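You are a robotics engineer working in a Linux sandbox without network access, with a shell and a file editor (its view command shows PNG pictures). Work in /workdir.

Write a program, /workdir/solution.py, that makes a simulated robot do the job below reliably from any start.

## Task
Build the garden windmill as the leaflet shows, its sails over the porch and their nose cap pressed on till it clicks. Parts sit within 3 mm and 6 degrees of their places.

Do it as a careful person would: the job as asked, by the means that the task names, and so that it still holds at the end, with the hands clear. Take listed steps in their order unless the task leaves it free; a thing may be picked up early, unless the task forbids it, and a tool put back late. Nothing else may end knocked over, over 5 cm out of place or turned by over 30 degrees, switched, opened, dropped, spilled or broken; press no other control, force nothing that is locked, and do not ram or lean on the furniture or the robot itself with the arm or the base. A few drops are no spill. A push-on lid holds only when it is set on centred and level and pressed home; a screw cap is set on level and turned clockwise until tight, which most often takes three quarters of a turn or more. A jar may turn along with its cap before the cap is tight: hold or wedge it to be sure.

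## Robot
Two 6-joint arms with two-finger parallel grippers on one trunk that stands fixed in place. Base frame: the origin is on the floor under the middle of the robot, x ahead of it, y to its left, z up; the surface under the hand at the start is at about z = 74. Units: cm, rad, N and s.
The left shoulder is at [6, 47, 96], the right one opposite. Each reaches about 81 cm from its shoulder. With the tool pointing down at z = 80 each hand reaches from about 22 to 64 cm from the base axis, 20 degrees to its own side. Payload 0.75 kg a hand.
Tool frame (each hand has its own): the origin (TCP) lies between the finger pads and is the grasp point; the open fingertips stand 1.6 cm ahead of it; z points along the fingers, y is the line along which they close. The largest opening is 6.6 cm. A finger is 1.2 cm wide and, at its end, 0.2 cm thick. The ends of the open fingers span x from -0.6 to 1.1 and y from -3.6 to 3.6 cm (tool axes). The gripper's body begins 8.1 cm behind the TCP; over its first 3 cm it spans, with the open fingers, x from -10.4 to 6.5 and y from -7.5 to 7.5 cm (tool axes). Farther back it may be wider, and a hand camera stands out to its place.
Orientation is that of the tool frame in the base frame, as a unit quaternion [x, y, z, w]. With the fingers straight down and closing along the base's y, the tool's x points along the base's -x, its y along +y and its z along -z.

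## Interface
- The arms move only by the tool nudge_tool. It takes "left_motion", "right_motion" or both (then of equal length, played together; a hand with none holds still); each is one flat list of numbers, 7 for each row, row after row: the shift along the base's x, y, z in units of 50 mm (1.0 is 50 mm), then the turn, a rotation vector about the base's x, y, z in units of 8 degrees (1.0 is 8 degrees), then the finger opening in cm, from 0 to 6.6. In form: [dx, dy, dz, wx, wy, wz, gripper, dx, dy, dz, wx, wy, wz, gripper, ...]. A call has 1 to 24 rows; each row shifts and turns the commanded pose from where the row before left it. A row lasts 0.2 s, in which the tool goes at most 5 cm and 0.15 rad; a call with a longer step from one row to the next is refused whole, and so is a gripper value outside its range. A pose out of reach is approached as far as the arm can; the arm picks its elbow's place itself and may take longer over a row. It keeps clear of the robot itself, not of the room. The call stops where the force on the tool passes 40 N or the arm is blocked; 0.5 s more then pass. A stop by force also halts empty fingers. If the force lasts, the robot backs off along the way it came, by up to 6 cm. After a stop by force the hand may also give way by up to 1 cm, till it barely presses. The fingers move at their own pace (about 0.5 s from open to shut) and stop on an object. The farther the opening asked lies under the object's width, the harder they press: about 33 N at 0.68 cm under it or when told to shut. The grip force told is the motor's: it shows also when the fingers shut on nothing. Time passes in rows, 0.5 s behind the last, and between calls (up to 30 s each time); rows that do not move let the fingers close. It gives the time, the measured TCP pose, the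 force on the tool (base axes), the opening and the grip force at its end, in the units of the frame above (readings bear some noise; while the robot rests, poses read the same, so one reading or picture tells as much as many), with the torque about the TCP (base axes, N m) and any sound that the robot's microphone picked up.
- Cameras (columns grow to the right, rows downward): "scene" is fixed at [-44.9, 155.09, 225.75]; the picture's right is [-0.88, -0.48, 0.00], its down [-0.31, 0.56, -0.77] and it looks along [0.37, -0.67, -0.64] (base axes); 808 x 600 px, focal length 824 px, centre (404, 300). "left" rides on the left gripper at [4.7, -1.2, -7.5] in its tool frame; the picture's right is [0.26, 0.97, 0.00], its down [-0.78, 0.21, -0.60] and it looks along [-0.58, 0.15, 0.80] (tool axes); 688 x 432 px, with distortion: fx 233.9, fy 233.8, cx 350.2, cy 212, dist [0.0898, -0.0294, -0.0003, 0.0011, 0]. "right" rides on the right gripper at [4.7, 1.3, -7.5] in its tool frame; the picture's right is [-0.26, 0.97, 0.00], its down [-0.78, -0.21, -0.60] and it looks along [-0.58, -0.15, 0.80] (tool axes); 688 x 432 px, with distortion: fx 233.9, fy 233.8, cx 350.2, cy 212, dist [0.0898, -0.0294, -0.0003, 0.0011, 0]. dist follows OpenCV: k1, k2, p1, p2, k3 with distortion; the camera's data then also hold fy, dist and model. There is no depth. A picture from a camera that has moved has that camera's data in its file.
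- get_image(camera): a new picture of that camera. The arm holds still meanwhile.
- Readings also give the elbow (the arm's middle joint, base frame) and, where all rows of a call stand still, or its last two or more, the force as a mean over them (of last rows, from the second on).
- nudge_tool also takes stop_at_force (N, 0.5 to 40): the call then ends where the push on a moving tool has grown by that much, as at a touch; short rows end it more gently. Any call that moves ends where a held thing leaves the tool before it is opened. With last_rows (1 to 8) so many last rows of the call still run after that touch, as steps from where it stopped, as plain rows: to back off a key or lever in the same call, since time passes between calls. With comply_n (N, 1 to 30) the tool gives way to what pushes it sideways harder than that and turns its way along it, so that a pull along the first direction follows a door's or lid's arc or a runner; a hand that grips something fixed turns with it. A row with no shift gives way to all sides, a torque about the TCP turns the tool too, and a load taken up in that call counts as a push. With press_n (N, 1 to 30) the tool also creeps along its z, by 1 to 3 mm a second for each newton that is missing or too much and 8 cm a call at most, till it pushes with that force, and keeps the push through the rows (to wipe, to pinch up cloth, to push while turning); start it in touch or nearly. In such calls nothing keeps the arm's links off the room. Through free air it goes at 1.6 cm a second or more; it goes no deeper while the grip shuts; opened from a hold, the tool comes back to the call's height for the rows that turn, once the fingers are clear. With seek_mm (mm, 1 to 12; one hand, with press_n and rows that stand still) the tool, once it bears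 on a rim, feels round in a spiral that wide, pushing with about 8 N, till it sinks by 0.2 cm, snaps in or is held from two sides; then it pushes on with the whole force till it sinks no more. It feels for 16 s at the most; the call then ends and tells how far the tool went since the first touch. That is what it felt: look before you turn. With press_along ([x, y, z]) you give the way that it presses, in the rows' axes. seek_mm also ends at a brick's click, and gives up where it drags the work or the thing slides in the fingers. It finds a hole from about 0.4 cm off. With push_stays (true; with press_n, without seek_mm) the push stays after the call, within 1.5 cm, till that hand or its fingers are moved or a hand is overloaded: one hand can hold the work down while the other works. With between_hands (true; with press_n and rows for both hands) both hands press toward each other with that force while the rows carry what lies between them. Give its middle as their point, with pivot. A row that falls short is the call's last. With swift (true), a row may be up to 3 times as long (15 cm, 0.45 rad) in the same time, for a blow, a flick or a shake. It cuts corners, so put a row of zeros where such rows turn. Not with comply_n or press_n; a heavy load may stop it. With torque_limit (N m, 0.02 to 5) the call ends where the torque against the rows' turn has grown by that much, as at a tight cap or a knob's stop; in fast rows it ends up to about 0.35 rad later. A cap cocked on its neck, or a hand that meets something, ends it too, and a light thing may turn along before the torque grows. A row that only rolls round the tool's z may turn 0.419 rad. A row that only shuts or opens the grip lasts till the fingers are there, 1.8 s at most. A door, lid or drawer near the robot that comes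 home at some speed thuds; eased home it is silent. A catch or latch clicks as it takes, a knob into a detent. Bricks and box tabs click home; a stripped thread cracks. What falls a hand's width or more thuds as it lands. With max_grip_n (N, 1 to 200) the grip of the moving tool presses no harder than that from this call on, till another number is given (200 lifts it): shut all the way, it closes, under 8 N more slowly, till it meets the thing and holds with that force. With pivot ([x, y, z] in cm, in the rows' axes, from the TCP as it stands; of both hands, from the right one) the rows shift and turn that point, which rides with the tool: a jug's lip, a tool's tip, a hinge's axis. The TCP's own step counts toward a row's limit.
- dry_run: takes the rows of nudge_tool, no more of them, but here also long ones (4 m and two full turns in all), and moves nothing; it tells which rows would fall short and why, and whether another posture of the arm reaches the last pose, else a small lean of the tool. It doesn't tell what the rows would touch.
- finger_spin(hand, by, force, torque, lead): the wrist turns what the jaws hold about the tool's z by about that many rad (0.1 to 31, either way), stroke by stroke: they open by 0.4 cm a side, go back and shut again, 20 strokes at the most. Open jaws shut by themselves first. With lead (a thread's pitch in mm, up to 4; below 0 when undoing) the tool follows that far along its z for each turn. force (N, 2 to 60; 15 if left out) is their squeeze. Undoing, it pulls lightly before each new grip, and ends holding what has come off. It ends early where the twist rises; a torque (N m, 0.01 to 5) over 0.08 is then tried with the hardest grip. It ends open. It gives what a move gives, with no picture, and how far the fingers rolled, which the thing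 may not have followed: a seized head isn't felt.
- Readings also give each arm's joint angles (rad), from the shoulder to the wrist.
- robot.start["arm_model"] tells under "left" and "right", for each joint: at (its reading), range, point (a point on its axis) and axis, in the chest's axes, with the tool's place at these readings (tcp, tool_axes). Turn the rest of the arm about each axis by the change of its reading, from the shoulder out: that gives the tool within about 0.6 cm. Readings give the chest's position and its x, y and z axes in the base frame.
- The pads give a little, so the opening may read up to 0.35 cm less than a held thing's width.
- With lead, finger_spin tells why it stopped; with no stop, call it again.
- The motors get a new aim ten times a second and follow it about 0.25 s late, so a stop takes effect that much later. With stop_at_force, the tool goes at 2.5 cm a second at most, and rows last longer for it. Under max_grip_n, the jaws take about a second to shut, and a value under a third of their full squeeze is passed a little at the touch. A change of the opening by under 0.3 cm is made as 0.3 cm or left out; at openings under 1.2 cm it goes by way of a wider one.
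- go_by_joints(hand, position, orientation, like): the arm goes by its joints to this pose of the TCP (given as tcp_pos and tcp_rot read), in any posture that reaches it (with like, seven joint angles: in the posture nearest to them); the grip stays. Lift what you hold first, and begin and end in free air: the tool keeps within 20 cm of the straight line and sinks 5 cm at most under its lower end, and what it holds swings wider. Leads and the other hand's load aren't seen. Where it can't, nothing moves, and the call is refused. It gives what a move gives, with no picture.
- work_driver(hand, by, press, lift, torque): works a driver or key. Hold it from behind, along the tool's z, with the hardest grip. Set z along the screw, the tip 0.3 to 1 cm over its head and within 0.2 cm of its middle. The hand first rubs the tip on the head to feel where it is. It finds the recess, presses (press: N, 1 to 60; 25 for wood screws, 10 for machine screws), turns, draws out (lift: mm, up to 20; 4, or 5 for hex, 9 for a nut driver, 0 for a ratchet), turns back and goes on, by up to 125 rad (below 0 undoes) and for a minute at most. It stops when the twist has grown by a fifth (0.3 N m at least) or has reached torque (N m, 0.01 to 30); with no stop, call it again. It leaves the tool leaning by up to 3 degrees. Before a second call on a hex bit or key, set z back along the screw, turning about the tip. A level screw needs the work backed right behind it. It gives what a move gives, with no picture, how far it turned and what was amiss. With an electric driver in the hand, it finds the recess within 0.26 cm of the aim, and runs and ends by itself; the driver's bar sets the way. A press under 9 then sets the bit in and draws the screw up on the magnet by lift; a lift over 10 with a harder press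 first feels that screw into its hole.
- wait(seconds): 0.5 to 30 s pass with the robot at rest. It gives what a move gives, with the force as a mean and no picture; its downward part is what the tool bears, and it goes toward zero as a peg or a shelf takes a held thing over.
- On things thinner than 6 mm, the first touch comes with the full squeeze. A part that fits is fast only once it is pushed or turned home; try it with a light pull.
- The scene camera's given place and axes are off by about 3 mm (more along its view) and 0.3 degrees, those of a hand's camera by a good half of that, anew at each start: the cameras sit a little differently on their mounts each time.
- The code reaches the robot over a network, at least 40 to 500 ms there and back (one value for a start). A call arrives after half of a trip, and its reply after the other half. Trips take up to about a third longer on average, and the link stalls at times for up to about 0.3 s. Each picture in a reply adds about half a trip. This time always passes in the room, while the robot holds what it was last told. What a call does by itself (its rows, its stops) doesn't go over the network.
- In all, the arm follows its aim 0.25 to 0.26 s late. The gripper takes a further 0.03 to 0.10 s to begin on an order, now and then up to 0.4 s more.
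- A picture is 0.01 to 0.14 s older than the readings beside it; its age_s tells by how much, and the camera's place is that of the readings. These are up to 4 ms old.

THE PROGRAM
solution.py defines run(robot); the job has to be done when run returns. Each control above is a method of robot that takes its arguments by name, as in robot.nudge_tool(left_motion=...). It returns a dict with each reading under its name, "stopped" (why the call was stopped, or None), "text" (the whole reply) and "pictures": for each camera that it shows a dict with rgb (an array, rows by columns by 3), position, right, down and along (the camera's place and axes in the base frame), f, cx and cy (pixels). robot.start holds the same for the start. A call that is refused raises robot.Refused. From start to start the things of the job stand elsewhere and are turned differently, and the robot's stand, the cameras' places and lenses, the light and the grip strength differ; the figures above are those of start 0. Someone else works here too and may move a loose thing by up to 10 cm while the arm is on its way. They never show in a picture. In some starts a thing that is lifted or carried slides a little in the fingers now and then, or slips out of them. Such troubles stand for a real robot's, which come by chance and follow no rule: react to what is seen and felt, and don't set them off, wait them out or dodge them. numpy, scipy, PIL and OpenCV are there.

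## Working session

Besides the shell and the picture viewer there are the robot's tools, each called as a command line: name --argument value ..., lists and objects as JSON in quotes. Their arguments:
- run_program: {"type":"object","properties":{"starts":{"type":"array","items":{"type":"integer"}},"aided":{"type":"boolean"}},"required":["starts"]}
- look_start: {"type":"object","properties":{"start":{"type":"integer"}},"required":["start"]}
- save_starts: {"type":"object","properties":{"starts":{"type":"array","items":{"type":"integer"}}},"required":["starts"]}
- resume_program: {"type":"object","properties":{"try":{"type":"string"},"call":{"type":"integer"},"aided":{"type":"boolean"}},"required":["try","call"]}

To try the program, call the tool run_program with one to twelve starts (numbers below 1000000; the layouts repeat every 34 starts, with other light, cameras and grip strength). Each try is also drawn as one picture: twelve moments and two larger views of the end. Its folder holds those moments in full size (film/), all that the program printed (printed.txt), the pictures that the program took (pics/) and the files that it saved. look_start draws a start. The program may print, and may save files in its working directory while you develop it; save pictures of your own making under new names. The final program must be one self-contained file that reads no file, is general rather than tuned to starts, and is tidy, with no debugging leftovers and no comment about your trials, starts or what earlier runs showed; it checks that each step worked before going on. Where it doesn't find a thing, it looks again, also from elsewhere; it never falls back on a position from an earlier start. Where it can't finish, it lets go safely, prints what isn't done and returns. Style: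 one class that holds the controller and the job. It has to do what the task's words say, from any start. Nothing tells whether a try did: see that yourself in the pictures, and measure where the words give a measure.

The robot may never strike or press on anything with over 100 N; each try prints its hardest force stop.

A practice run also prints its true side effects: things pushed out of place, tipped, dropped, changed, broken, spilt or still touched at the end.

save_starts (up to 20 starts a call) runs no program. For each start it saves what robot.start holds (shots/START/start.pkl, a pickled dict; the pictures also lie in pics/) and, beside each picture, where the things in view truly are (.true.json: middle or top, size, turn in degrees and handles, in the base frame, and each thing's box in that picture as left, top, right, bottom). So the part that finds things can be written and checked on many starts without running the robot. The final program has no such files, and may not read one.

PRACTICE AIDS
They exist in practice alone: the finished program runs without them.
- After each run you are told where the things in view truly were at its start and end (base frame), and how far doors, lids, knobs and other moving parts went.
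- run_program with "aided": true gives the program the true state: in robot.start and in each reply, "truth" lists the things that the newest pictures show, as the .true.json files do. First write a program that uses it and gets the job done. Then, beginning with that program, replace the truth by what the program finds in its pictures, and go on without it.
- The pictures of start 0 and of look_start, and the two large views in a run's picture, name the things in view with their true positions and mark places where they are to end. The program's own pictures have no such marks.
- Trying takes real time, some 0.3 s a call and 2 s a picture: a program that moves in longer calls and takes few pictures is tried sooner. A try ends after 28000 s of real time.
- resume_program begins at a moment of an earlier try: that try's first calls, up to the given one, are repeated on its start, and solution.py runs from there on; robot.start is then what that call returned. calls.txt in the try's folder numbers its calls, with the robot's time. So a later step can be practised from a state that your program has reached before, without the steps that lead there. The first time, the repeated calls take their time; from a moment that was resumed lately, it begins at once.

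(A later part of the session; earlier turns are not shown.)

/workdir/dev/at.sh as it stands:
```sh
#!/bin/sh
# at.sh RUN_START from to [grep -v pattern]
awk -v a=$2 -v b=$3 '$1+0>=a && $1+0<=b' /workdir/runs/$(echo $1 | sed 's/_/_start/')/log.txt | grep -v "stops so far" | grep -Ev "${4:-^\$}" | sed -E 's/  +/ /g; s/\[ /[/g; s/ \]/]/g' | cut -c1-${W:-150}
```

```bash
cd /workdir && W=190 dev/at.sh 054_204 0 300 | tail -170
```

```text
45 lower [0.17 0.01 0.11 0. -0. 0.] [0. 0. 0.]
46 lower [0.25 -0.07 0.07 -0. -0.01 -0.] [0. 0. 0.]
47 look right blo:57 flo:41
52 look right blo:74 flo:61
52 left floor True [0.2 -0.07 0.12 -0.01 -0.01 -0.]
52 plan nose to None skew 0.00 right 2.16 2.00 -0.34
54 look right foo:55 rac:49 dec:52 rai6:55 rai8:62 med:74 rai2:38 rai7:47 nos:74
58 look right rac:40 foo:60 dec:54 rai8:62 nos:66 lar:63 med:77 rai6:58 rai2:34
58 at grip [-0.05 0.08 -0.05 0. -0. 0.01]
61 look right foo:52 rac:40 rai2:46 dec:57 rai4:35 rai8:71 lar:68 nos:55
61 held 1.85 [0.08 0.01 -0.07 0. 0. -0.]
64 upset nose 1 [-0.06 -0.06 -0.36 -0. 0. 0.] 21.29
64 look right flo:56 cre:57 blo:90 roo:57 nos:75
68 look right flo:53 blo:88 cre:66 roo:60 nos:70
68 hover [0. 0. 0.35] [0.14 0.02 0.32 -0. -0. 0.] [-0.06 -0. -0.01]
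69 lower [0.07 -0.01 -0.03 -0. 0. 0.] [0. 0. 0.]
70 look right flo:54 blo:85 cre:63 roo:60 nos:58
75 look right flo:54 sha:55 blo:86 roo:61 cre:64 red:42 fin:57 nos:76
75 left nose True [-0.01 -0.06 -0.03 0. -0.01 -0.]
78 look right cre:71 dec:60 red:50 por:54 foo:53
82 look right foo:48 cre:76 dec:56 red:40 por:46
82 at grip [0.03 0. 0.09 0. 0. -0.]
83 slide [47.65 -4.57 -1.63] [36. -4. 0.] 8 right -0.34
86 look right cre:77 red:57 dec:56 foo:50
86 slid [-0.4 1.06 0.06] [0.37 1.06] [47.37 -3.61 -1.57] [0.06 0.01 0.15 -0. 0. -0.01] 2.98
89 look right cre:79 red:56 dec:71 foo:50
89 slid [-1. -2.02 0.13] [1.18 -1.88] [46.05 -5.32 -1.43] [0.29 0.01 0.07 -0. 0.01 -0.] 2.98
92 look right red:67 dec:70 cre:76 foo:50
92 slid [-0.79 2.11 0.13] [0.22 2.24] [45.88 -3.44 -1.34] [0.24 0.01 0.07 -0.01 0.01 -0.01] 2.99
95 look right red:74 cre:76 dec:69 rac:35 rai8:24 foo:49
95 slid [-1. -2.02 0.13] [1.58 -1.51] [44.5 -5.16 -1.18] [0.51 0.01 -0.03 -0. 0. -0.] 2.98
98 look right red:72 dec:67 cre:73 rac:46 rai8:40 por:56 foo:50
98 slid [-0.79 2.11 0.13] [-0.31 2.23] [44.19 -3.4 -1.09] [0.39 0.01 0.01 -0.01 0. -0.02] 2.99
101 look right rac:41 cre:74 red:73 rai8:32 rai6:49 por:51 foo:49
101 slid [-1. -2.02 0.13] [1.88 -1.05] [42.94 -5.11 -0.94] [0.6 0.01 -0.06 -0. 0. -0.] 2.98
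104 look right rac:36 cre:65 red:65 rai6:57 por:50 dec:55 rai8:23 foo:50
104 slid [-0.79 2.11 0.13] [-0.82 2.08] [42.44 -3.07 -0.83] [0.46 0.01 -0.02 -0.01 0. -0.01] 2.99
110 look right cre:77 rac:41 red:72 dec:57 rai4:40 rai6:47 por:49 foo:52
114 look right foo:53 rac:32 cre:73 red:70 dec:60 rai6:28 por:54
114 at grip [0.1 0.06 0.1 -0. 0. -0.]
115 slide [42.44 -3.07 -0.83] [36. -4. 0.] 8 right -0.17
118 look right rac:41 cre:69 red:66 rai4:35 dec:58 por:52 rai6:22 foo:51
118 slid [-0.6 0.88 0.06] [-0.22 1.04] [41.9 -2.17 -0.78] [0.07 0.01 0.14 -0. 0. -0.01] 2.98
121 look right rac:36 cre:69 red:63 dec:56 por:54 rai4:34 foo:53
121 slid [-0.65 -2.03 0.12] [1.98 -0.72] [41.11 -4.08 -0.65] [0.27 0.01 0.1 -0. 0.01 -0.] 2.98
124 look right rac:30 dec:60 cre:52 rai2:43 red:43 foo:52
124 slid [-1.19 1.76 0.12] [-0.9 1.92] [40.34 -2.51 -0.56] [0.15 0.01 0.13 -0.01 0. -0.02] 3.00
127 look right dec:59 cre:51 red:36 foo:51
127 slid [-0.65 -2.03 0.12] [2.09 -0.22] [39.37 -4.33 -0.42] [0.39 0.01 0.08 -0. 0.01 -0.01] 2.98
130 look right dec:58 med:74 cre:30 foo:52
130 slid [-1.19 1.76 0.12] [-1.32 1.66] [38.39 -2.72 -0.34] [0.26 0.01 0.1 -0.01 0. -0.03] 3.01
133 look right dec:59 rac:36 med:67 rai8:44 rai7:37 cre:44 foo:51
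133 slid [-0.65 -2.03 0.12] [2.08 0.28] [37.57 -4.45 -0.19] [0.51 0.01 0.06 -0.01 0. -0.02] 2.99
136 look right rac:50 dec:58 med:65 rai6:48 rai8:41 rai5:32 rai7:36 foo:50
136 slid [-1.19 1.76 0.12] [-1.67 1.3] [36.55 -2.84 -0.11] [0.32 0. 0.08 -0.01 0. -0.04] 3.04
142 look right rac:46 dec:55 med:71 rai4:49 rai6:49 rai8:45 rai3:34 rai5:44 rai7:29 foo:55
146 look right foo:52 rac:49 dec:60 med:65 rai6:44 rai8:51 rai5:34 rai7:37
146 at grip [0.05 -0.01 0.1 -0. 0. -0.]
147 slide [36.55 -2.84 -0.11] [36. -4. 0.] 3 right -0.17
150 look right rac:50 dec:57 med:65 rai6:36 rai8:47 rai5:25 rai7:33 foo:50
150 slid [-0.95 -0.26 0.05] [0.31 0.93] [35.49 -3.08 -0.06] [0.11 0. 0.11 -0.01 0. -0.01] 2.99
153 look right rac:40 dec:57 med:65 rai6:47 rai8:50 rai5:35 rai7:34 foo:49
153 slid [0.39 -0.9 0.05] [0.88 -0.39] [35.81 -3.88 -0.] [0.18 0. 0.12 -0. 0. -0.] 2.98
157 site [35.81 -3.88 -0.] [] [] 8.19
157 TROUBLE Trouble with the test: BENT.
157 ===== porch cpu 64
157 plan porch to None skew 0.00 left 3.40 2.60 -0.64
160 look left foo:53 red:51 por:72
164 look left dec:45 foo:52 por:68 red:35
164 at grip [-0.06 0.03 0. -0. 0. 0.01]
167 look left foo:54 cre:75 por:64
167 held 2.50 [0.05 -0.02 -0.11 0.01 -0.01 -0.]
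169 upset porch 0.30 [-0.02 0.15 -0.32 0.04 0.01 0.] 47.70
169 look left cre:61 foo:51 red:67 roo:63 flo:46 por:66
173 look left cre:57 foo:48 roo:59 flo:32 por:63
173 hover [0. 0. 0.35] [0.08 0.01 0.24 0. 0. 0.01] [-0.03 -0.03 0.03]
174 lower [0.16 -0.21 0.07 -0.01 -0.01 -0.] [0. 0. 0.]
175 lower [0.09 -0.1 0.11 -0. -0. 0.] [0. 0. 0.]
176 lower [0.09 -0.2 0.09 -0.01 -0. -0.] [0. 0. 0.]
177 look left cre:59 foo:42 roo:57 flo:27 por:64
182 look left cre:66 foo:61 red:31 roo:69 sha:39 blo:77 fin:65 por:73
182 left porch True [0.14 -0.24 0.06 -0.01 -0.01 0.]
182 ===== porch cpu 65
182 plan porch to foot skew 0.00 right 0.15 2.60 0.17
186 upset porch 0.30 [-0.84 -0.33 -0.01 -0.01 0.01 -0.01] 13.94
186 look right foo:1 cre:12 roo:3 rac:4 rai2:2 por:55
190 look right foo:4 roo:1 cre:9 por:60
190 at grip [-0.03 0.04 -0.08 0.01 0.01 -0.]
193 look right foo:4 cre:14 roo:1 dec:41 por:16
193 held 2.48 [0.05 -0. 0.01 -0. -0.01 0.]
196 look right foo:7 roo:3 blo:0 cre:3 fin:1 por:24
198 upset porch 0.30 [0.04 -0.55 0.1 -0.01 -0. -0.] 17.01
198 look left foo:56 cre:46 dec:61 roo:18 rac:63 rai2:52 red:61 por:72
199 look right foo:6 roo:3 blo:36 cre:5 fin:4 por:8
203 look left foo:53 cre:20 dec:63 roo:3 rac:63 rai2:56 red:59 por:65
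204 look right foo:10 roo:4 fin:1 por:1
204 hover [0. 0. 0.75] [0.02 0.02 0.71 0. -0. 0.] [0. -0.01 0.02]
205 lower [-0. 0.03 0.45 0. 0. -0.] [0. 0. 0.]
206 lower [0. 0.07 0.28 0. -0. 0.] [0. 0. 0.]
207 lower [0.14 0.14 0.28 0. -0. -0.] [0. 0. 0.]
208 lower [0.15 0.17 0.26 0.01 -0.01 -0.] [0. 0. 0.]
209 look left foo:54 cre:23 dec:63 roo:4 rac:64 rai2:58 red:58 por:61
210 look right foo:8 roo:2 fin:2 por:0
215 look left foo:54 cre:20 dec:63 roo:3 rac:67 rai2:58 red:59 por:63
216 look right foo:8 roo:3 fin:2 por:0
216 hover [0. 0. 0.67] [0.03 0.04 0.7 0. 0. 0.] [0. -0.03 -0.01]
217 lower [0.02 0.09 0.43 0. -0. -0.] [0. 0. -0.]
218 lower [0.02 0.09 0.27 0. -0. -0.] [0. 0. -0.]
219 lower [0.03 0.09 0.26 0. -0. -0.] [0. 0. -0.]
220 lower [0.05 0.1 0.26 0. -0. 0.] [0. 0. -0.]
221 look left foo:53 cre:23 dec:63 roo:4 rac:67 rai2:56 red:58 por:61
222 look right foo:8 roo:3 fin:1 por:1
227 look left foo:59 dec:50 rac:62 red:62 rai8:51 cre:54 rai6:48 rai4:50 roo:70 por:55
228 look right foo:6 roo:3 blo:50 fin:3 por:5
231 upset porch 1 [-0.05 -0.04 -0.2 0.03 0.01 -0.] 3.34
231 look left foo:60 dec:50 rac:61 red:54 cre:43 rai8:52 rai6:51 rai4:49 roo:73 por:59
232 look right foo:8 roo:4 fin:1 por:2
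232 hover [0. 0. 0.67] [-0.01 -0.09 0.4 0.03 0.01 0.] [-0.01 -0.02 0.01]
235 upset porch 0.30 [0.03 -0.06 0.11 -0.02 -0. 0.] 4.68
235 look left foo:58 dec:50 rac:61 red:49 cre:43 rai8:53 rai6:51 rai4:48 roo:72 por:70
236 look right foo:9 roo:3 blo:61 fin:4 por:1
236 hover [0. 0. 0.67] [0.04 -0.18 0.64 -0.02 -0. 0.] [-0.06 -0. 0.01]
239 look left foo:58 dec:50 rac:61 red:54 cre:43 rai8:52 rai6:52 rai4:48 roo:72 por:68
240 look right foo:8 roo:3 blo:63 fin:2 por:1
240 hover [0. 0. 0.67] [0.01 -0.11 0.61 -0.01 -0.01 0.] [-0.06 0.01 -0.]
243 look left foo:58 dec:50 rac:61 red:53 cre:39 rai8:52 rai6:53 rai4:48 roo:74 por:48
244 look right foo:8 roo:3 fin:3 por:3
244 hover [0. 0. 0.67] [-0.06 -0.03 0.49 -0. -0. 0.] [-0.04 0.02 0.03]
245 lower [-0.03 -0.14 0.15 -0. 0. -0.] [0. 0. 0.]
246 lower [0.02 -0.05 -0.02 0. -0. 0.] [0. 0. 0.]
247 look left foo:59 dec:50 rac:62 red:60 cre:40 rai8:54 rai6:48 rai4:50 roo:76 por:44
248 look right foo:9 roo:2 fin:2 por:3
253 look right foo:5 roo:24 cre:6 blo:37 flo:63 fin:3 por:68
254 look left foo:60 dec:51 rac:62 red:58 rai8:52 cre:53 rai6:50 rai4:49 por:34 roo:73
254 left porch True [-0.33 0.41 0.24 -0.05 -0.03 0.01]
257 upset porch 1 [0.22 0.32 0.17 0.05 0.02 0.02] 14.71
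257 look right foo:10 roo:4 blo:36 sha:0 fin:6 por:77
259 upset porch 1 [-0.2 -0.29 -0.22 0.04 0.01 -0.01] 8.73
259 look right foo:9 cre:63 red:61 roo:37 blo:62 por:77
259 review porch 2
259 TROUBLE Trouble with the porch: the porch does not sit right. ['advance', '<genexpr>', 'carry', 'deliver', 'confirm']
261 upset porch 0.30 [0.17 0.36 -0. -0.04 0.02 -0.02] 7.01
261 look right foo:8 rac:16 cre:62 rai4:51 rai2:44 rai1:45 por:46
263 upset porch 1 [-0.18 -0.25 -0.03 -0.02 -0.01 0.02] 9.94
263 look right foo:3 roo:33 blo:59 sha:46 cre:34 fin:37 por:74
263 review porch 2
263 ===== porch cpu 82
263 TROUBLE Trouble with the porch: no hand can take the porch to its place. ['advance']
263 ===== porch cpu 83
263 TROUBLE Trouble with the porch: no hand can take the porch to its place. ['advance']
263 ===== porch cpu 85
263 TROUBLE Trouble with the porch: no hand can take the porch to its place. ['advance']
263 ===== porch cpu 87
263 TROUBLE Trouble with the porch: no hand can take the porch to its place. ['advance']
263 ===== porch cpu 89
263 TROUBLE Trouble with the porch: no hand can take the porch to its place. ['advance']
263 ===== porch cpu 90
263 TROUBLE Trouble with the porch: no hand can take the porch to its place. ['advance']
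263 ===== porch cpu 92
263 TROUBLE Trouble with the porch: no hand can take the porch to its place. ['advance']
263 ===== porch cpu 94
263 TROUBLE Trouble with the porch: no hand can take the porch to its place. ['advance']
263 ===== porch cpu 95
263 TROUBLE Trouble with the porch: no hand can take the porch to its place. ['advance']
263 ===== porch cpu 97
263 TROUBLE Trouble with the porch: no hand can take the porch to its place. ['advance']
263 ===== porch cpu 99
263 TROUBLE Trouble with the porch: no hand can take the porch to its place. ['advance']
264 NOTE Not done: porch, deck, railing 1, railing 2, railing 3, railing 4, railing 5, railing 6, railing 7, railing 8, large, medium, small, floor, shaft, roof, cream, red, nose, finial. []
264 ===== end cpu 100
```

```bash
cd /workdir && cat src/e_belief.py
```

```text
# ---------------------------------------------------------------- the job

def seat_on(base, pose, rim, lead=np.eye(4), aside=(0, 0), yields=False, hinge=None, drop=0, enough=0.25,
            play=(0.03, 0.03, 0.015, 0.002, 0.002, 0.016)):
    """A part's place on another.

    The part comes in against the z of `lead`, which are axes on it, from a start that may lie aside, and may first
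    touch `rim` short of its place. A base that yields gives way to a light push, maybe by tipping about the x of
    `hinge`. The part goes the last `drop` by its own weight, and counts as in from `enough` on. `play` is how loosely
    it sits.
    """
    return Bag(on=base, pose=pose, rim=rim, lead=lead, start=np.r_[aside, rim + 2], yields=yields, hinge=hinge,
               short=drop + 0.1 * yields, enough=enough, play=play)


def spot_at(pose):
    return seat_on(None, pose, 0.1, level_axes(pose), enough=0.45, play=(0.3, 0.3, 0.02, 0.002, 0.002, 0.05))


STOREYS = ["large", "medium", "small"]
SAILS = ["cream", "red"]
FIXTURES = ["rack", "block", "leaflet"]
FITTINGS = ["porch", "finial"] + RAILINGS
STEPS = ["porch", "deck"] + RAILINGS + STOREYS + ["floor", "shaft", "roof", "cream", "red", "nose", "finial"]
SEATS = dict(
    porch=seat_on("foot", move(0, -5.775, 1.42), 0.5, aside=(0, -1.8), play=(0.05, 0.05, 0.015, 0.002, 0.002, 0.025)),
    deck=seat_on("foot", move(z=5.8), 1.4), large=seat_on("deck", move(z=1.8), 1.4),
    medium=seat_on("large", move(z=4.4), 1.4), small=seat_on("medium", move(z=4.2), 1.4),
    floor=seat_on("small", move(z=4.0), 1.4),
    shaft=seat_on("floor", move(0, 2.85, 2.6) @ spin(X, np.pi / 2), 0.8, move(0, -0.8, 3.5) @ spin(X, -np.pi / 2),
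                  play=(0.05, 0.05, 0.02, 0.006, 0.01, 0.015)),
    roof=seat_on("floor", move(z=1.8), 1.6, play=(0.06, 0.06, 0.02, 0.003, 0.003, 0.012)),
    cream=seat_on("shaft", move(z=7.6), 3.3, yields=True, play=(0.03, 0.03, 0.08, 0.03, 0.03, 0.03)),
    red=seat_on("shaft", upright(0, 0, 8.8, np.pi / 2), 2.1, yields=True, play=(0.03, 0.03, 0.08, 0.03, 0.03, 0.04)),
    finial=seat_on("roof", move(0, -0.1, 3.0), 1.1, drop=0.3, enough=0.55, play=(0.05, 0.05, 0.03, 0.03, 0.03, 0.03)),
    nose=seat_on("shaft", move(z=10.0), 0.9, yields=True, enough=0.45, play=(0.03, 0.03, 0.05, 0.02, 0.02, 0.02)),
    **{name: seat_on("deck", turn @ move(0, -7.7, 0.8), 0.77, yields=True, hinge=turn @ move(y=-4.8), enough=0.3,
                     play=(0.025, 0.025, 0.015, 0.02, 0.002, 0.008))
       for name, turn in zip(RAILINGS, spin(Z, np.arange(8) * np.pi / 4))})
HOLDERS = dict(
    shaft=seat_on("block", move(z=0.6), 2.6, play=(0.05, 0.05, 0.02, 0.025, 0.025, 0.03)),
    **{name: seat_on("rack", place, 0.7, play=(0.05, 0.03, 0.02, 0.01, 0.005, 0.01))
       for name, place in zip(RAILINGS, RACK_PLACES)})
LOOKALIKES = dict(foot=4, deck=2, porch=2, floor=2, roof=2, large=2, medium=2, small=2)
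SEARCH_ORDER = ["red", "leaflet", "deck", "rack", "cream", "floor", *STOREYS, "roof", "block", "porch", "finial", "nose"]
OUTLOOKS = ((30, 13, -15, -5), (40, 13, -15, 4), (50, 14, -18, 17), (52, 38, -15, 15), (42, 42, -15, 3), (30, 42, -15, -5))
YARD = solid_set([(lathe(12, (21, 0), (21, 9)), "slab")], 50)
SHED_WALL = solid_set([(box(-99, 99, -99, -TABLE_HALF[Y] - 4, 0, 99), "rack")], 99)
SCRAPE = np.array([1, 1, 8])
DRAG = 8.0
PATIENCE = 12
FOUND = 0.25
CLEAR = 0.29
SURE = 0.47
DETOUR = 2.0
STAND_OFF = 3.5
LIFT = 3.5
SLIP = (0.3, 0.03, 0.3, 0.03, 0.15, 0.02)
NUDGE = (0.5, 0.5, 0.02, 0.002, 0.002, 0.12)
TIP = (0.03, 0.05, 0.03, 0.1, 0.015, 0.005)
JOLT = (0.4, 0.4, 0.3, 0.08, 0.08, 0.1)

ARM_DOUBTS = dict(base=(0.35, 0.35, 0.35, 0.007, 0.007, 0.007), offsets=(0.015, 0.015, 0.015, 0.045, 0.04, 0.045),
                  mount=(0.17, 0.17, 0.35, 0.003, 0.003, 0.003), sway=(0.025, 0.025, 0.025, 0.002, 0.002, 0.002))
ON_TABLE = (1.5, 1.5, 0.02, 0.002, 0.002, 0.2)


class Windmill:
    """The controller and the job."""

    def __init__(self, robot):
        self.robot = robot
        self.random = np.random.default_rng(0)
        self.parts, self.arms, self.reversible, self.table = {}, {}, {}, None
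        self.unsure, self.shaken, self.failures, self.reviewed = [], [], [], None
        self.sited = self.snapped = False
        names = [(hand, kind) for hand in HANDS for kind in ARM_DOUBTS] + ["foot"] + STEPS + FIXTURES
        self.slots = {name: slice(6 * k, 6 * k + 6) for k, name in enumerate(names)}
        self.doubt = np.zeros((6 * len(names), 6 * len(names)))
        for hand in HANDS:
            joints = np.delete(robot.start["arm_model"][hand]["at"], 2) * JOINT_SIGNS[hand]
            mount = inv(SHOULDERS[hand] @ joint_frames(joints)[-1]) @ camera_pose(robot.start["pictures"][hand])
            self.arms[hand] = Bag(base=SHOULDERS[hand], offsets=np.zeros(6), mount=mount, sway=np.eye(4),
                                  told_mount=mount, joints=joints, aim=joints, in_step=False, parked=False,
                                  opening=WIDEST, width=WIDEST, gauge=0, load=None, grip=None, origin=None, tries=0,
                                  push=np.zeros(6))
        self.doubt_arms()

    # ------------------------------------------------------------ what is believed to be where

    def doubt_arms(self):
        for hand in HANDS:
            for kind, spread in ARM_DOUBTS.items():
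                self.tie((hand, kind), np.diag(np.square(spread)))

    def mistrust_arms(self):
        """Allows that what has been learnt about the arms is wrong, so that the next pictures can set it right."""
        for hand in HANDS:
            for kind, share in dict(base=0.6, offsets=0.15, mount=1).items():
                slot = self.slots[hand, kind]
                self.doubt[slot, slot] += np.diag(np.square(ARM_DOUBTS[kind])) * share ** 2

    def tie(self, name, noise, source=None):
        """Makes the error of a state that of `source`, a linear map of all errors, plus noise."""
        slot = self.slots[name]
        source = np.zeros((6, len(self.doubt))) if source is None else source
        shared = source @ self.doubt
        self.doubt[slot], self.doubt[:, slot] = shared, shared.T
        self.doubt[slot, slot] = shared @ source.T + noise

    def loosen(self, name, spread, axes=np.eye(4)):
        """Allows that a part, with what rests on it, has moved by about this much, in axes given from its own."""
        root = np.zeros((len(self.doubt), 6))
        for other in self.pile(name):
            root[self.slots[other]] = adjoint(inv(self.pose_of(other)) @ self.pose_of(name) @ axes) * spread
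        self.doubt += root @ root.T

    def pile(self, name):
        """A part and all that rests on it."""
        return [name] + [top for other, part in self.parts.items() if part.on == name for top in self.pile(other)]

    def pass_to(self, name, hand):
        """Takes a part to ride with this hand from now on, or with none."""
        part, pose, motion = self.parts[name], self.pose_of(name), self.part_motion(name)
        self.arms[hand or part.hand].load = hand and name
        if hand:
            pose, motion = inv(self.camera(hand)) @ pose, motion - self.hand_motion(hand, pose)
            part.on = part.seat = None
        part.pose, part.hand = pose, hand
        self.tie(name, 0, motion)

    def enter(self, name, pose, spread, on=None, axes=np.eye(4)):
        """Takes a part to be at this pose, resting on another part or else on the table."""
        source = adjoint(inv(pose) @ self.pose_of(on)) @ self.part_motion(on) if on else None
        self.parts[name] = Bag(model=MODELS[name], pose=pose, hand=None, on=on, seat=None)
        self.tie(name, 0, source)
        self.loosen(name, spread, axes)

    def set_down(self, name, pose, spread):
        """Takes a part to rest at about this pose, on the table or on or against a pair of sails that lies there."""
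        corners = apply(pose, MODELS[name].corners)
        sole = corners[corners[:, Z] < corners[:, Z].min() + 0.05]
        on, level, heights = None, 0, np.array([0.39, 0.6, 1.2])
        for sails in self.parts.keys() & SAILS if name in ("finial", "nose") else ():
            probes = np.r_[sole.mean(0)[:2], TABLE - 0.1] + np.outer(heights, UP)
            away = distance_to(MODELS[sails].bulk, apply(inv(self.pose_of(sails)), probes))
            if away.min() < 1.5:
                on, level = sails, max(level, *heights * (away < 0.05))
        self.enter(name, shifted(pose, (TABLE + level - sole[:, Z].min()) * UP),
                   (spread, spread, 0.2 if on else 0.02, 0.002, 0.002, 0.08), axes=inv(pose) @ move(*sole.mean(0)))
        self.parts[name].on = on

    def chain(self, name):
        """A part and those that bear it, as far as they sit in seats."""
        return [name] + (self.chain(self.parts[name].on) if self.parts[name].seat else [])

    def seat(self, name, seat):
        """Takes a part to sit in a seat, as loosely as that lets it."""
        self.enter(name, self.seat_pose(seat), seat.play, seat.on, seat.lead)
        self.parts[name].seat = seat

    def mounted(self, name):
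        return name in self.parts and self.parts[name].seat is SEATS.get(name, False)

    def aloft(self, name):
        return name in SEATS and self.pose_of(name)[Z, 3] > TABLE + (1.3 if name in ("finial", "nose", *HOLDERS) else 0.3)

    def settle(self):
        """Takes the parts of the mill to have sunk back into their seats after a touch, where their play lets them lie."""
        seats = {name: self.parts[name].seat for name in self.pile("foot") if self.parts[name].seat}
        offs = [self.off_seat(name, seat) * (1, 1, 0, 0, 0, 1) for name, seat in seats.items()]
        for (name, seat), off in zip(seats.items(), offs):
            self.seat(name, seat)
            self.parts[name].pose = self.entry(seat) @ twist(np.clip(off / seat.play, -1.5, 1.5) * seat.play) @ inv(seat.lead)

    def allow_lean(self, seat):
        """Allows that the parts under a seat have given way a little to a push."""
        for base in self.chain(seat.on):
            tilt = 0.01 if self.parts[base].seat else 0
            self.loosen(base, (0.02, 0.02, 0.04, tilt, tilt, 0.007))

    def seat_pose(self, seat):
        return self.pose_of(seat.on) @ seat.pose if seat.on else seat.pose

    def entry(self, seat):
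        """Axes at the end of a part's way into a seat; z points back along that way."""
        return self.seat_pose(seat) @ seat.lead

    def off_seat(self, name, seat):
        """The twist by which a part lies off a seat, in the axes of its entry."""
        return untwist(inv(self.entry(seat)) @ self.pose_of(name) @ seat.lead)

    def entered(self, name, seat):
        """Whether a part is at least part of the way into a seat."""
        off = self.off_seat(name, seat)
        return length(off[:2]) < 0.5 and length(off[3:]) < 0.2 and -0.5 < off[Z] < seat.rim + 0.4

    def upset_of(self, name):
        """The part at the bottom of those that bear this one, and how it may have been disturbed."""
        base = self.chain(name)[-1]
        return {base: (JOLT if self.parts[base].on else NUDGE, level_axes(self.pose_of(base)))}

    def set_joints(self, hand, joints):
        """Notes a new posture; the part of the arm's error that depends on posture fades with the change."""
        arm, slot = self.arms[hand], self.slots[hand, "sway"]
        kept = np.exp(-length(joints - arm.joints) / 0.6)
        arm.joints, arm.sway = joints, twist(kept * untwist(arm.sway))
        self.tie((hand, "sway"), (1 - kept ** 2) * np.diag(np.square(ARM_DOUBTS["sway"])),
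                 kept * np.eye(len(self.doubt))[slot])

    def tool(self, hand, joints=None):
        arm = self.arms[hand]
        return arm.base @ joint_frames((arm.joints if joints is None else joints) + arm.offsets)[-1] @ arm.sway

    def camera(self, hand, joints=None):
        return self.tool(hand, joints) @ self.arms[hand].mount

    def joints_for(self, hand, tool):
        arm = self.arms[hand]
        return solve_joints(inv(arm.base) @ tool @ inv(arm.sway)) - arm.offsets

    def pose_of(self, name):
        """A part's pose in the base frame; that of a held part is kept from the hand's camera."""
        part = self.parts[name]
        return self.camera(part.hand) @ part.pose if part.hand else part.pose

    def hand_motion(self, hand, pose):
        """How all errors move a pose that rides with the hand's camera, in that pose's axes."""
        arm, motion, into = self.arms[hand], np.zeros((6, len(self.doubt))), inv(pose)
        for kind, axes in (("base", arm.base), ("sway", self.tool(hand)), ("mount", self.camera(hand))):
            motion[:, self.slots[hand, kind]] = adjoint(into @ axes)
        motion[:, self.slots[hand, "offsets"]] = joint_motion(arm.joints + arm.offsets, inv(arm.base) @ pose)
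        return motion

    def part_motion(self, name):
        """How all errors move a part, in its own axes."""
        hand = self.parts[name].hand
        motion = self.hand_motion(hand, self.pose_of(name)) if hand else np.zeros((6, len(self.doubt)))
        motion[:, self.slots[name]] = np.eye(6)
        return motion

    def correct(self, motion, information, pull):
        """The Kalman update for evidence about the twist that `motion` maps the errors to."""
        shared = self.doubt @ motion.T
        gain = shared @ inv(np.eye(len(motion)) + information @ motion @ shared)
        self.doubt -= gain @ information @ shared.T
        self.doubt = (self.doubt + self.doubt.T) / 2
        steps = (gain @ pull).reshape(-1, 6)
        for name, step, change in zip(self.slots, steps, twist(steps)):
            if name in self.parts:
                self.parts[name].pose = self.parts[name].pose @ change
            elif isinstance(name, tuple):
                arm, kind = vars(self.arms[name[0]]), name[1]
                arm[kind] = arm[kind] + step if kind == "offsets" else arm[kind] @ change

    # ------------------------------------------------------------ seeing

    def snap(self, hand):
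        """A new picture from a hand's camera, with the fingers masked."""
        arm = self.arms[hand]
        view = develop(self.robot.get_image(camera=hand)["pictures"][hand])
        self.set_joints(hand, solve_joints(inv(SHOULDERS[hand]) @ view.pose @ inv(arm.told_mount)))
        view.hand, view.joints, view.pose, view.whole = hand, arm.joints, self.camera(hand), view.free.copy()
        view.jaws, arm.view = self.jaws(view.pose), view
        for corners in (FINGER, KNUCKLE):
            for jaw in np.split(jaw_points(corners, arm.width), 2):
                blank_out(view, view.free, apply(inv(arm.mount), jaw), 5)
        return view

    def jaws(self, camera):
        """All four fingers as bodies, in a camera's axes."""
        return [(JAW, inv(camera) @ self.tool(hand) @ np.diag([1, side, 1, 1]) @ move(y=arm.width / 2))
                for hand, arm in self.arms.items() for side in (1, -1)]

    def recall(self, view):
        """Puts the belief about an arm into the posture in which it took this picture."""
        self.set_joints(view.hand, view.joints)
        view.pose = self.camera(view.hand)

    def scene(self, view, thing, pose, but=None):
        """A thing at this pose and, behind it in the list, the parts that may overlap it in the picture."""
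        into = inv(view.pose)
        bodies = [(thing, into @ pose)]
        bodies += [(part.model, into @ self.pose_of(name)) for name, part in self.parts.items() if name != but]
        bodies += view.jaws
        boxes = [project(view, apply(at, solids.corners)) for solids, at in bodies]
        return [body for body, corners in zip(bodies, boxes)
                if (corners.min(0) <= boxes[0].max(0)).all() and (corners.max(0) >= boxes[0].min(0)).all()]

    def scene_of(self, view, name):
        return self.scene(view, MODELS[name], self.pose_of(name), name)

    def observe(self, view, name, guess=None, upset=None):
        """Fits a part to a picture and, if it is found there, learns from it. Gives the fit or None.

        An upset is a spread and axes by which the part may have moved; it counts if the picture clearly says so.
        """
        view.pose, pose = self.camera(view.hand), self.pose_of(name)
        if self.parts[name].hand == view.hand:
            view = changed(view, free=view.whole)
        motion = self.part_motion(name) - self.hand_motion(view.hand, pose)
        noise = self.fit_noise(view, self.parts[name].model, pose)
        spread, bodies = motion @ self.doubt @ motion.T + noise, self.scene_of(view, name)
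        if guess is None:
            fit = fit_body(view, bodies, spread, self.random)
        else:
            fit = fit_body(view, [(self.parts[name].model, guess)], 100 * noise, self.random)
            fit.pull += fit.information @ untwist(inv(pose) @ view.pose @ guess)
        moved, least = 0, 1.3 * support(fit) + 0.7 if fit else 0
        for scale in (0.3, 1, 1) if upset else ():
            root = adjoint(upset[1]) * upset[0] * scale
            other = fit_body(view, bodies, spread + root @ root.T, self.random)
            if other and other.quality > CLEAR and support(other) > least:
                fit, moved, least = other, scale, 1.1 * support(other)
        part = self.parts[name]
        if upset and (part.hand or part.on) and fit and fit.quality < CLEAR:
            jump = far_fit(view, bodies, spread, upset, 2 * support(fit) + 10, self.random)
            if jump is not None:
                self.trace("jump", name, untwist(inv(upset[1]) @ jump @ upset[1]))
                part.pose = part.pose @ jump
                self.loosen(name, np.multiply(upset[0], 2), inv(jump) @ upset[1])
                return self.observe(view, name)
        if moved:
            self.trace("upset", name, moved, fit.step, support(fit))
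            self.loosen(name, np.multiply(upset[0], moved), upset[1])
        if fit:
            fit.found = fit.quality > FOUND
            if fit.found:
                damping = inv(np.eye(6) + fit.information @ noise)
                self.correct(motion, damping @ fit.information, damping @ fit.pull)
        return fit

    def look(self, hand, **upsets):
        """Takes a picture and learns from every part in it, the largest first and those that may have moved last."""
        view, ranks = self.snap(hand), {}
        for name, part in self.parts.items():
            points = apply(inv(view.pose) @ self.pose_of(name), part.model.bulk.points)
            pixels = project(view, points)
            pixels = pixels[lookup(view.whole if part.hand else view.free, pixels) > 0]
            if len(pixels) > 2 and name != "leaflet" and length(points).min() < 45:
                ranks[name] = bool(upsets.keys() & self.chain(name)), name not in upsets, -length(np.ptp(pixels, axis=0))
        view.fits = {name: self.observe(view, name, upset=upsets.get(name)) for name in sorted(ranks, key=ranks.get)}
        view.found = [name for name, fit in view.fits.items() if fit and fit.found]
        return view

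    def pin(self, motion, off, spread):
        """Learns that a twist, believed to be `off`, is in fact nil within this spread."""
        information = np.diag(np.power(spread, -2.0))
        self.correct(motion, information, -information @ off)

    @staticmethod
    def fit_noise(view, thing, pose):
        """The error that a fit keeps however many edges it has, from blur and flaws of the model."""
        sight = place_of(inv(pose) @ view.pose) - thing.middle
        across = 0.004 + 0.1 * length(sight) / view.f
        noise = np.diag(np.repeat([across ** 2, (0.001 + 0.7 * across / thing.radius) ** 2], 3))
        noise[:3, :3] += np.outer(sight, sight) * (0.7 * across / thing.radius) ** 2
        return adjoint(move(*thing.middle)) @ noise @ adjoint(move(*thing.middle)).T

    def mark_claimed(self, views, under=()):
        """Marks what known parts account for; those named as `under` count as ground to stand on."""
        for view in views:
            view.pose, view.unclaimed, view.ground = self.camera(view.hand, view.joints), view.free.copy(), view.wood.copy()
            for name, part in self.parts.items():
                mask = np.ones_like(view.free) if name in under else view.unclaimed
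                for corners, _ in part.model.bulk.shapes:
                    blank_out(view, mask, apply(inv(view.pose) @ self.pose_of(name), corners), 1)
                for paint in np.unique(part.model.paints, axis=0) if name in under else ():
                    like = likeness(view, view.tone[mask == 0], paint, np.float32(1))
                    view.ground[mask == 0] = np.maximum(view.ground[mask == 0], like)

    def on_table(self, points, margin=0.5):
        return (np.abs(apply(inv(self.table), points)) < TABLE_HALF - margin)[..., :2].all(-1)

    def judge(self, found, thing, rest=np.eye(4), slack=1.5):
        """Fits a thing to the pictures near a pose that its colours suggest; gives the merit of that find."""
        root = adjoint(inv(rest)) * (0.3, 0.3, 0.15, 0.01, 0.01, 0.02 + 0.2 / thing.radius) * slack
        fits = [fit_body(view, self.scene(view, thing, found.pose), root @ root.T, self.random)
                for view in found.views]
        found.fits, found.rest = [fit for fit in fits if fit], rest
        counts = np.array([len(fit.weights) for fit in found.fits])
        found.merit = counts @ [fit.quality for fit in found.fits] / (20 + counts.sum()) + 0.5 * found.score * counts.any()
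        self.trace("cand", thing.key, place_of(found.pose), yaw_of(found.pose) / DEG, found.score, found.merit, found.pose[Z, Z])
        return found.merit

    def locate(self, views, thing, allowed, rests=(np.eye(4),), slack=1.5):
        """The best place on the table for a thing by colours and edges, or None if there is no good one."""
        best = None
        for rest in rests:
            for rank, found in enumerate(search(views, thing, rest, self.random, allowed)):
                if rank >= (4 if best and best.merit > SURE else 10):
                    break
                if found.score > 0.01 and self.judge(found, thing, rest, slack) > (best.merit if best else 0.27):
                    best = found
        if best:
            step = max(best.fits, key=lambda fit: fit.quality * fit.weights.sum()).step
            best.pose = standing(stance_of(best.pose @ twist(step) @ inv(best.rest))) @ best.rest
        return best

    def locate_fallen(self, views, thing, last, home):
        """The best pose for a thing that has fallen from `last`: home in its seat, or on other things and maybe aslant."""
        chart, finds = relief(self.obstacles(), place_of(last)), []
        bodies = [(part.model, part.pose) for part in self.parts.values()]
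        for view in views:
            view.ground, view.unclaimed = as_expected(view, bodies), view.free
        guesses = [search_fallen(views, thing, last, chart, self.random) for _ in range(5)] + [home, last] * 2
        for pose in [*guesses, *tumbled(thing, np.repeat(guesses, 6, axis=0), chart, 0.35, self.random)]:
            spread = np.diag(np.square(JOLT))
            for view in self.random.permutation(views):
                fit = fit_body(view, self.scene(view, thing, pose), spread, self.random)
                if fit and fit.quality > FOUND:
                    pose, spread = pose @ twist(fit.step), inv(inv(spread) + 0.002 * fit.information)
            found = Bag(pose=pose, views=views, score=np.mean([match(view, templates(thing), pose[None]) for view in views]))
            if found.score > 0.01 and sunk_in(chart, thing, pose) < 0.9 and self.judge(found, thing, slack=0.5) > SURE:
                finds.append(found)
        return max(finds, key=lambda found: sum(map(support, found.fits)), default=None)

    def learn_from(self, views, names):
        """Learns from pictures of a round that the arms have just ended."""
        for view in views:
            self.recall(view)
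            for name in names:
                self.observe(view, name)
        for view in views:
            self.recall(self.arms[view.hand].view)

    def face_right_way(self, views, name):
        """Turns the belief about a nearly symmetric part the way the colours say, and notes if they leave doubt."""
        turns = LOOKALIKES[name]
        ways, misses = spin(Z, np.arange(turns) * 2 * np.pi / (turns * MODELS[name].turns)), 0
        for view in views:
            view.pose = self.camera(view.hand, view.joints)
            (thing, pose), *others = self.scene_of(view, name)
            misses += mismatches(view, [[(thing, pose @ way)] + others for way in ways], apply(pose, thing.corners))
        self.relabel(name, ways[misses.argmin()])
        self.reversible[name] = np.diff(np.sort(misses))[0] < 45 * turns
        self.trace("facing", name, misses - misses.min())

    def relabel(self, name, turn):
        """Gives a part new axes, as where a turn leaves it the same."""
        self.parts[name].pose = self.parts[name].pose @ turn
        self.tie(name, 0, adjoint(inv(turn)) @ np.eye(len(self.doubt))[self.slots[name]])

    def anchor_cameras(self, views):
        """Finds the foot with each hand's camera, which sets the arms' geometry roughly right."""
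        self.mark_claimed(views)
        sightings = []
        for hand in HANDS:
            finds = [self.locate([view], MODELS["foot"], ahead, slack=3) for view in views if view.hand == hand]
            found = max(filter(None, finds), key=lambda found: found.merit * len(found.fits[0].weights) ** 0.3)
            sightings.append((found.views[0], inv(found.views[0].pose) @ found.pose))
        pose = sightings[0][0].pose @ sightings[0][1]
        for _ in range(2):
            self.doubt_arms()
            self.enter("foot", standing(stance_of(pose)), np.multiply(ON_TABLE, (4, 4, 1, 1, 1, 1)))
            for view, seen in sightings:
                self.recall(view)
                quarters = round((yaw_of(pose) - yaw_of(view.pose @ seen)) / (np.pi / 2))
                self.observe(view, "foot", seen @ spin(Z, quarters * np.pi / 2))
            self.learn_from(views, ["foot"])
            pose = self.pose_of("foot")
        self.mark_claimed(views)
        self.table = find_table(views)

    def discover(self, views, name, allowed, fallen=False):
        """Looks for a thing in the pictures and enters it anew, with whatever sits on it."""
        seats = {other: seat for other, seat in HOLDERS.items() if seat.on == name}
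        known = dict(self.parts)
        if name in known:
            seats = {other: known[other].seat for other in self.pile(name)[1:] if self.chain(other)[-1] == name}
        self.parts = {other: part for other, part in known.items() if other not in (name, *seats)}
        self.mark_claimed(views, under=SAILS if name in ("finial", "nose") else ())
        thing = laden(name, seats)
        found = self.locate(views, thing, allowed, [np.eye(4), *TOPPLED.get(name, [])], 6 if name == "leaflet" else 1.5)
        perched = fallen and self.locate_fallen(views, thing, known[name].pose, self.seat_pose(SEATS[name]))
        self.parts = known
        if perched and found:
            apart = place_of(perched.pose - found.pose)
            perched = apart[Z] > 0.3 and (length(apart) < 2 or perched.merit > found.merit + 0.1) and perched
        if perched:
            found = perched
            self.enter(name, found.pose, np.multiply(JOLT, 0.4))
        elif found:
            self.set_down(name, found.pose, 3 if name == "leaflet" else 0.3)
            if name in LOOKALIKES and not seats:
                self.face_right_way(found.views, name)
        if found:
            for other, seat in seats.items():
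                self.seat(other, seat)
            self.learn_from(found.views, [name, *seats])
        return found

    def trace(self, *what):
        pass
```

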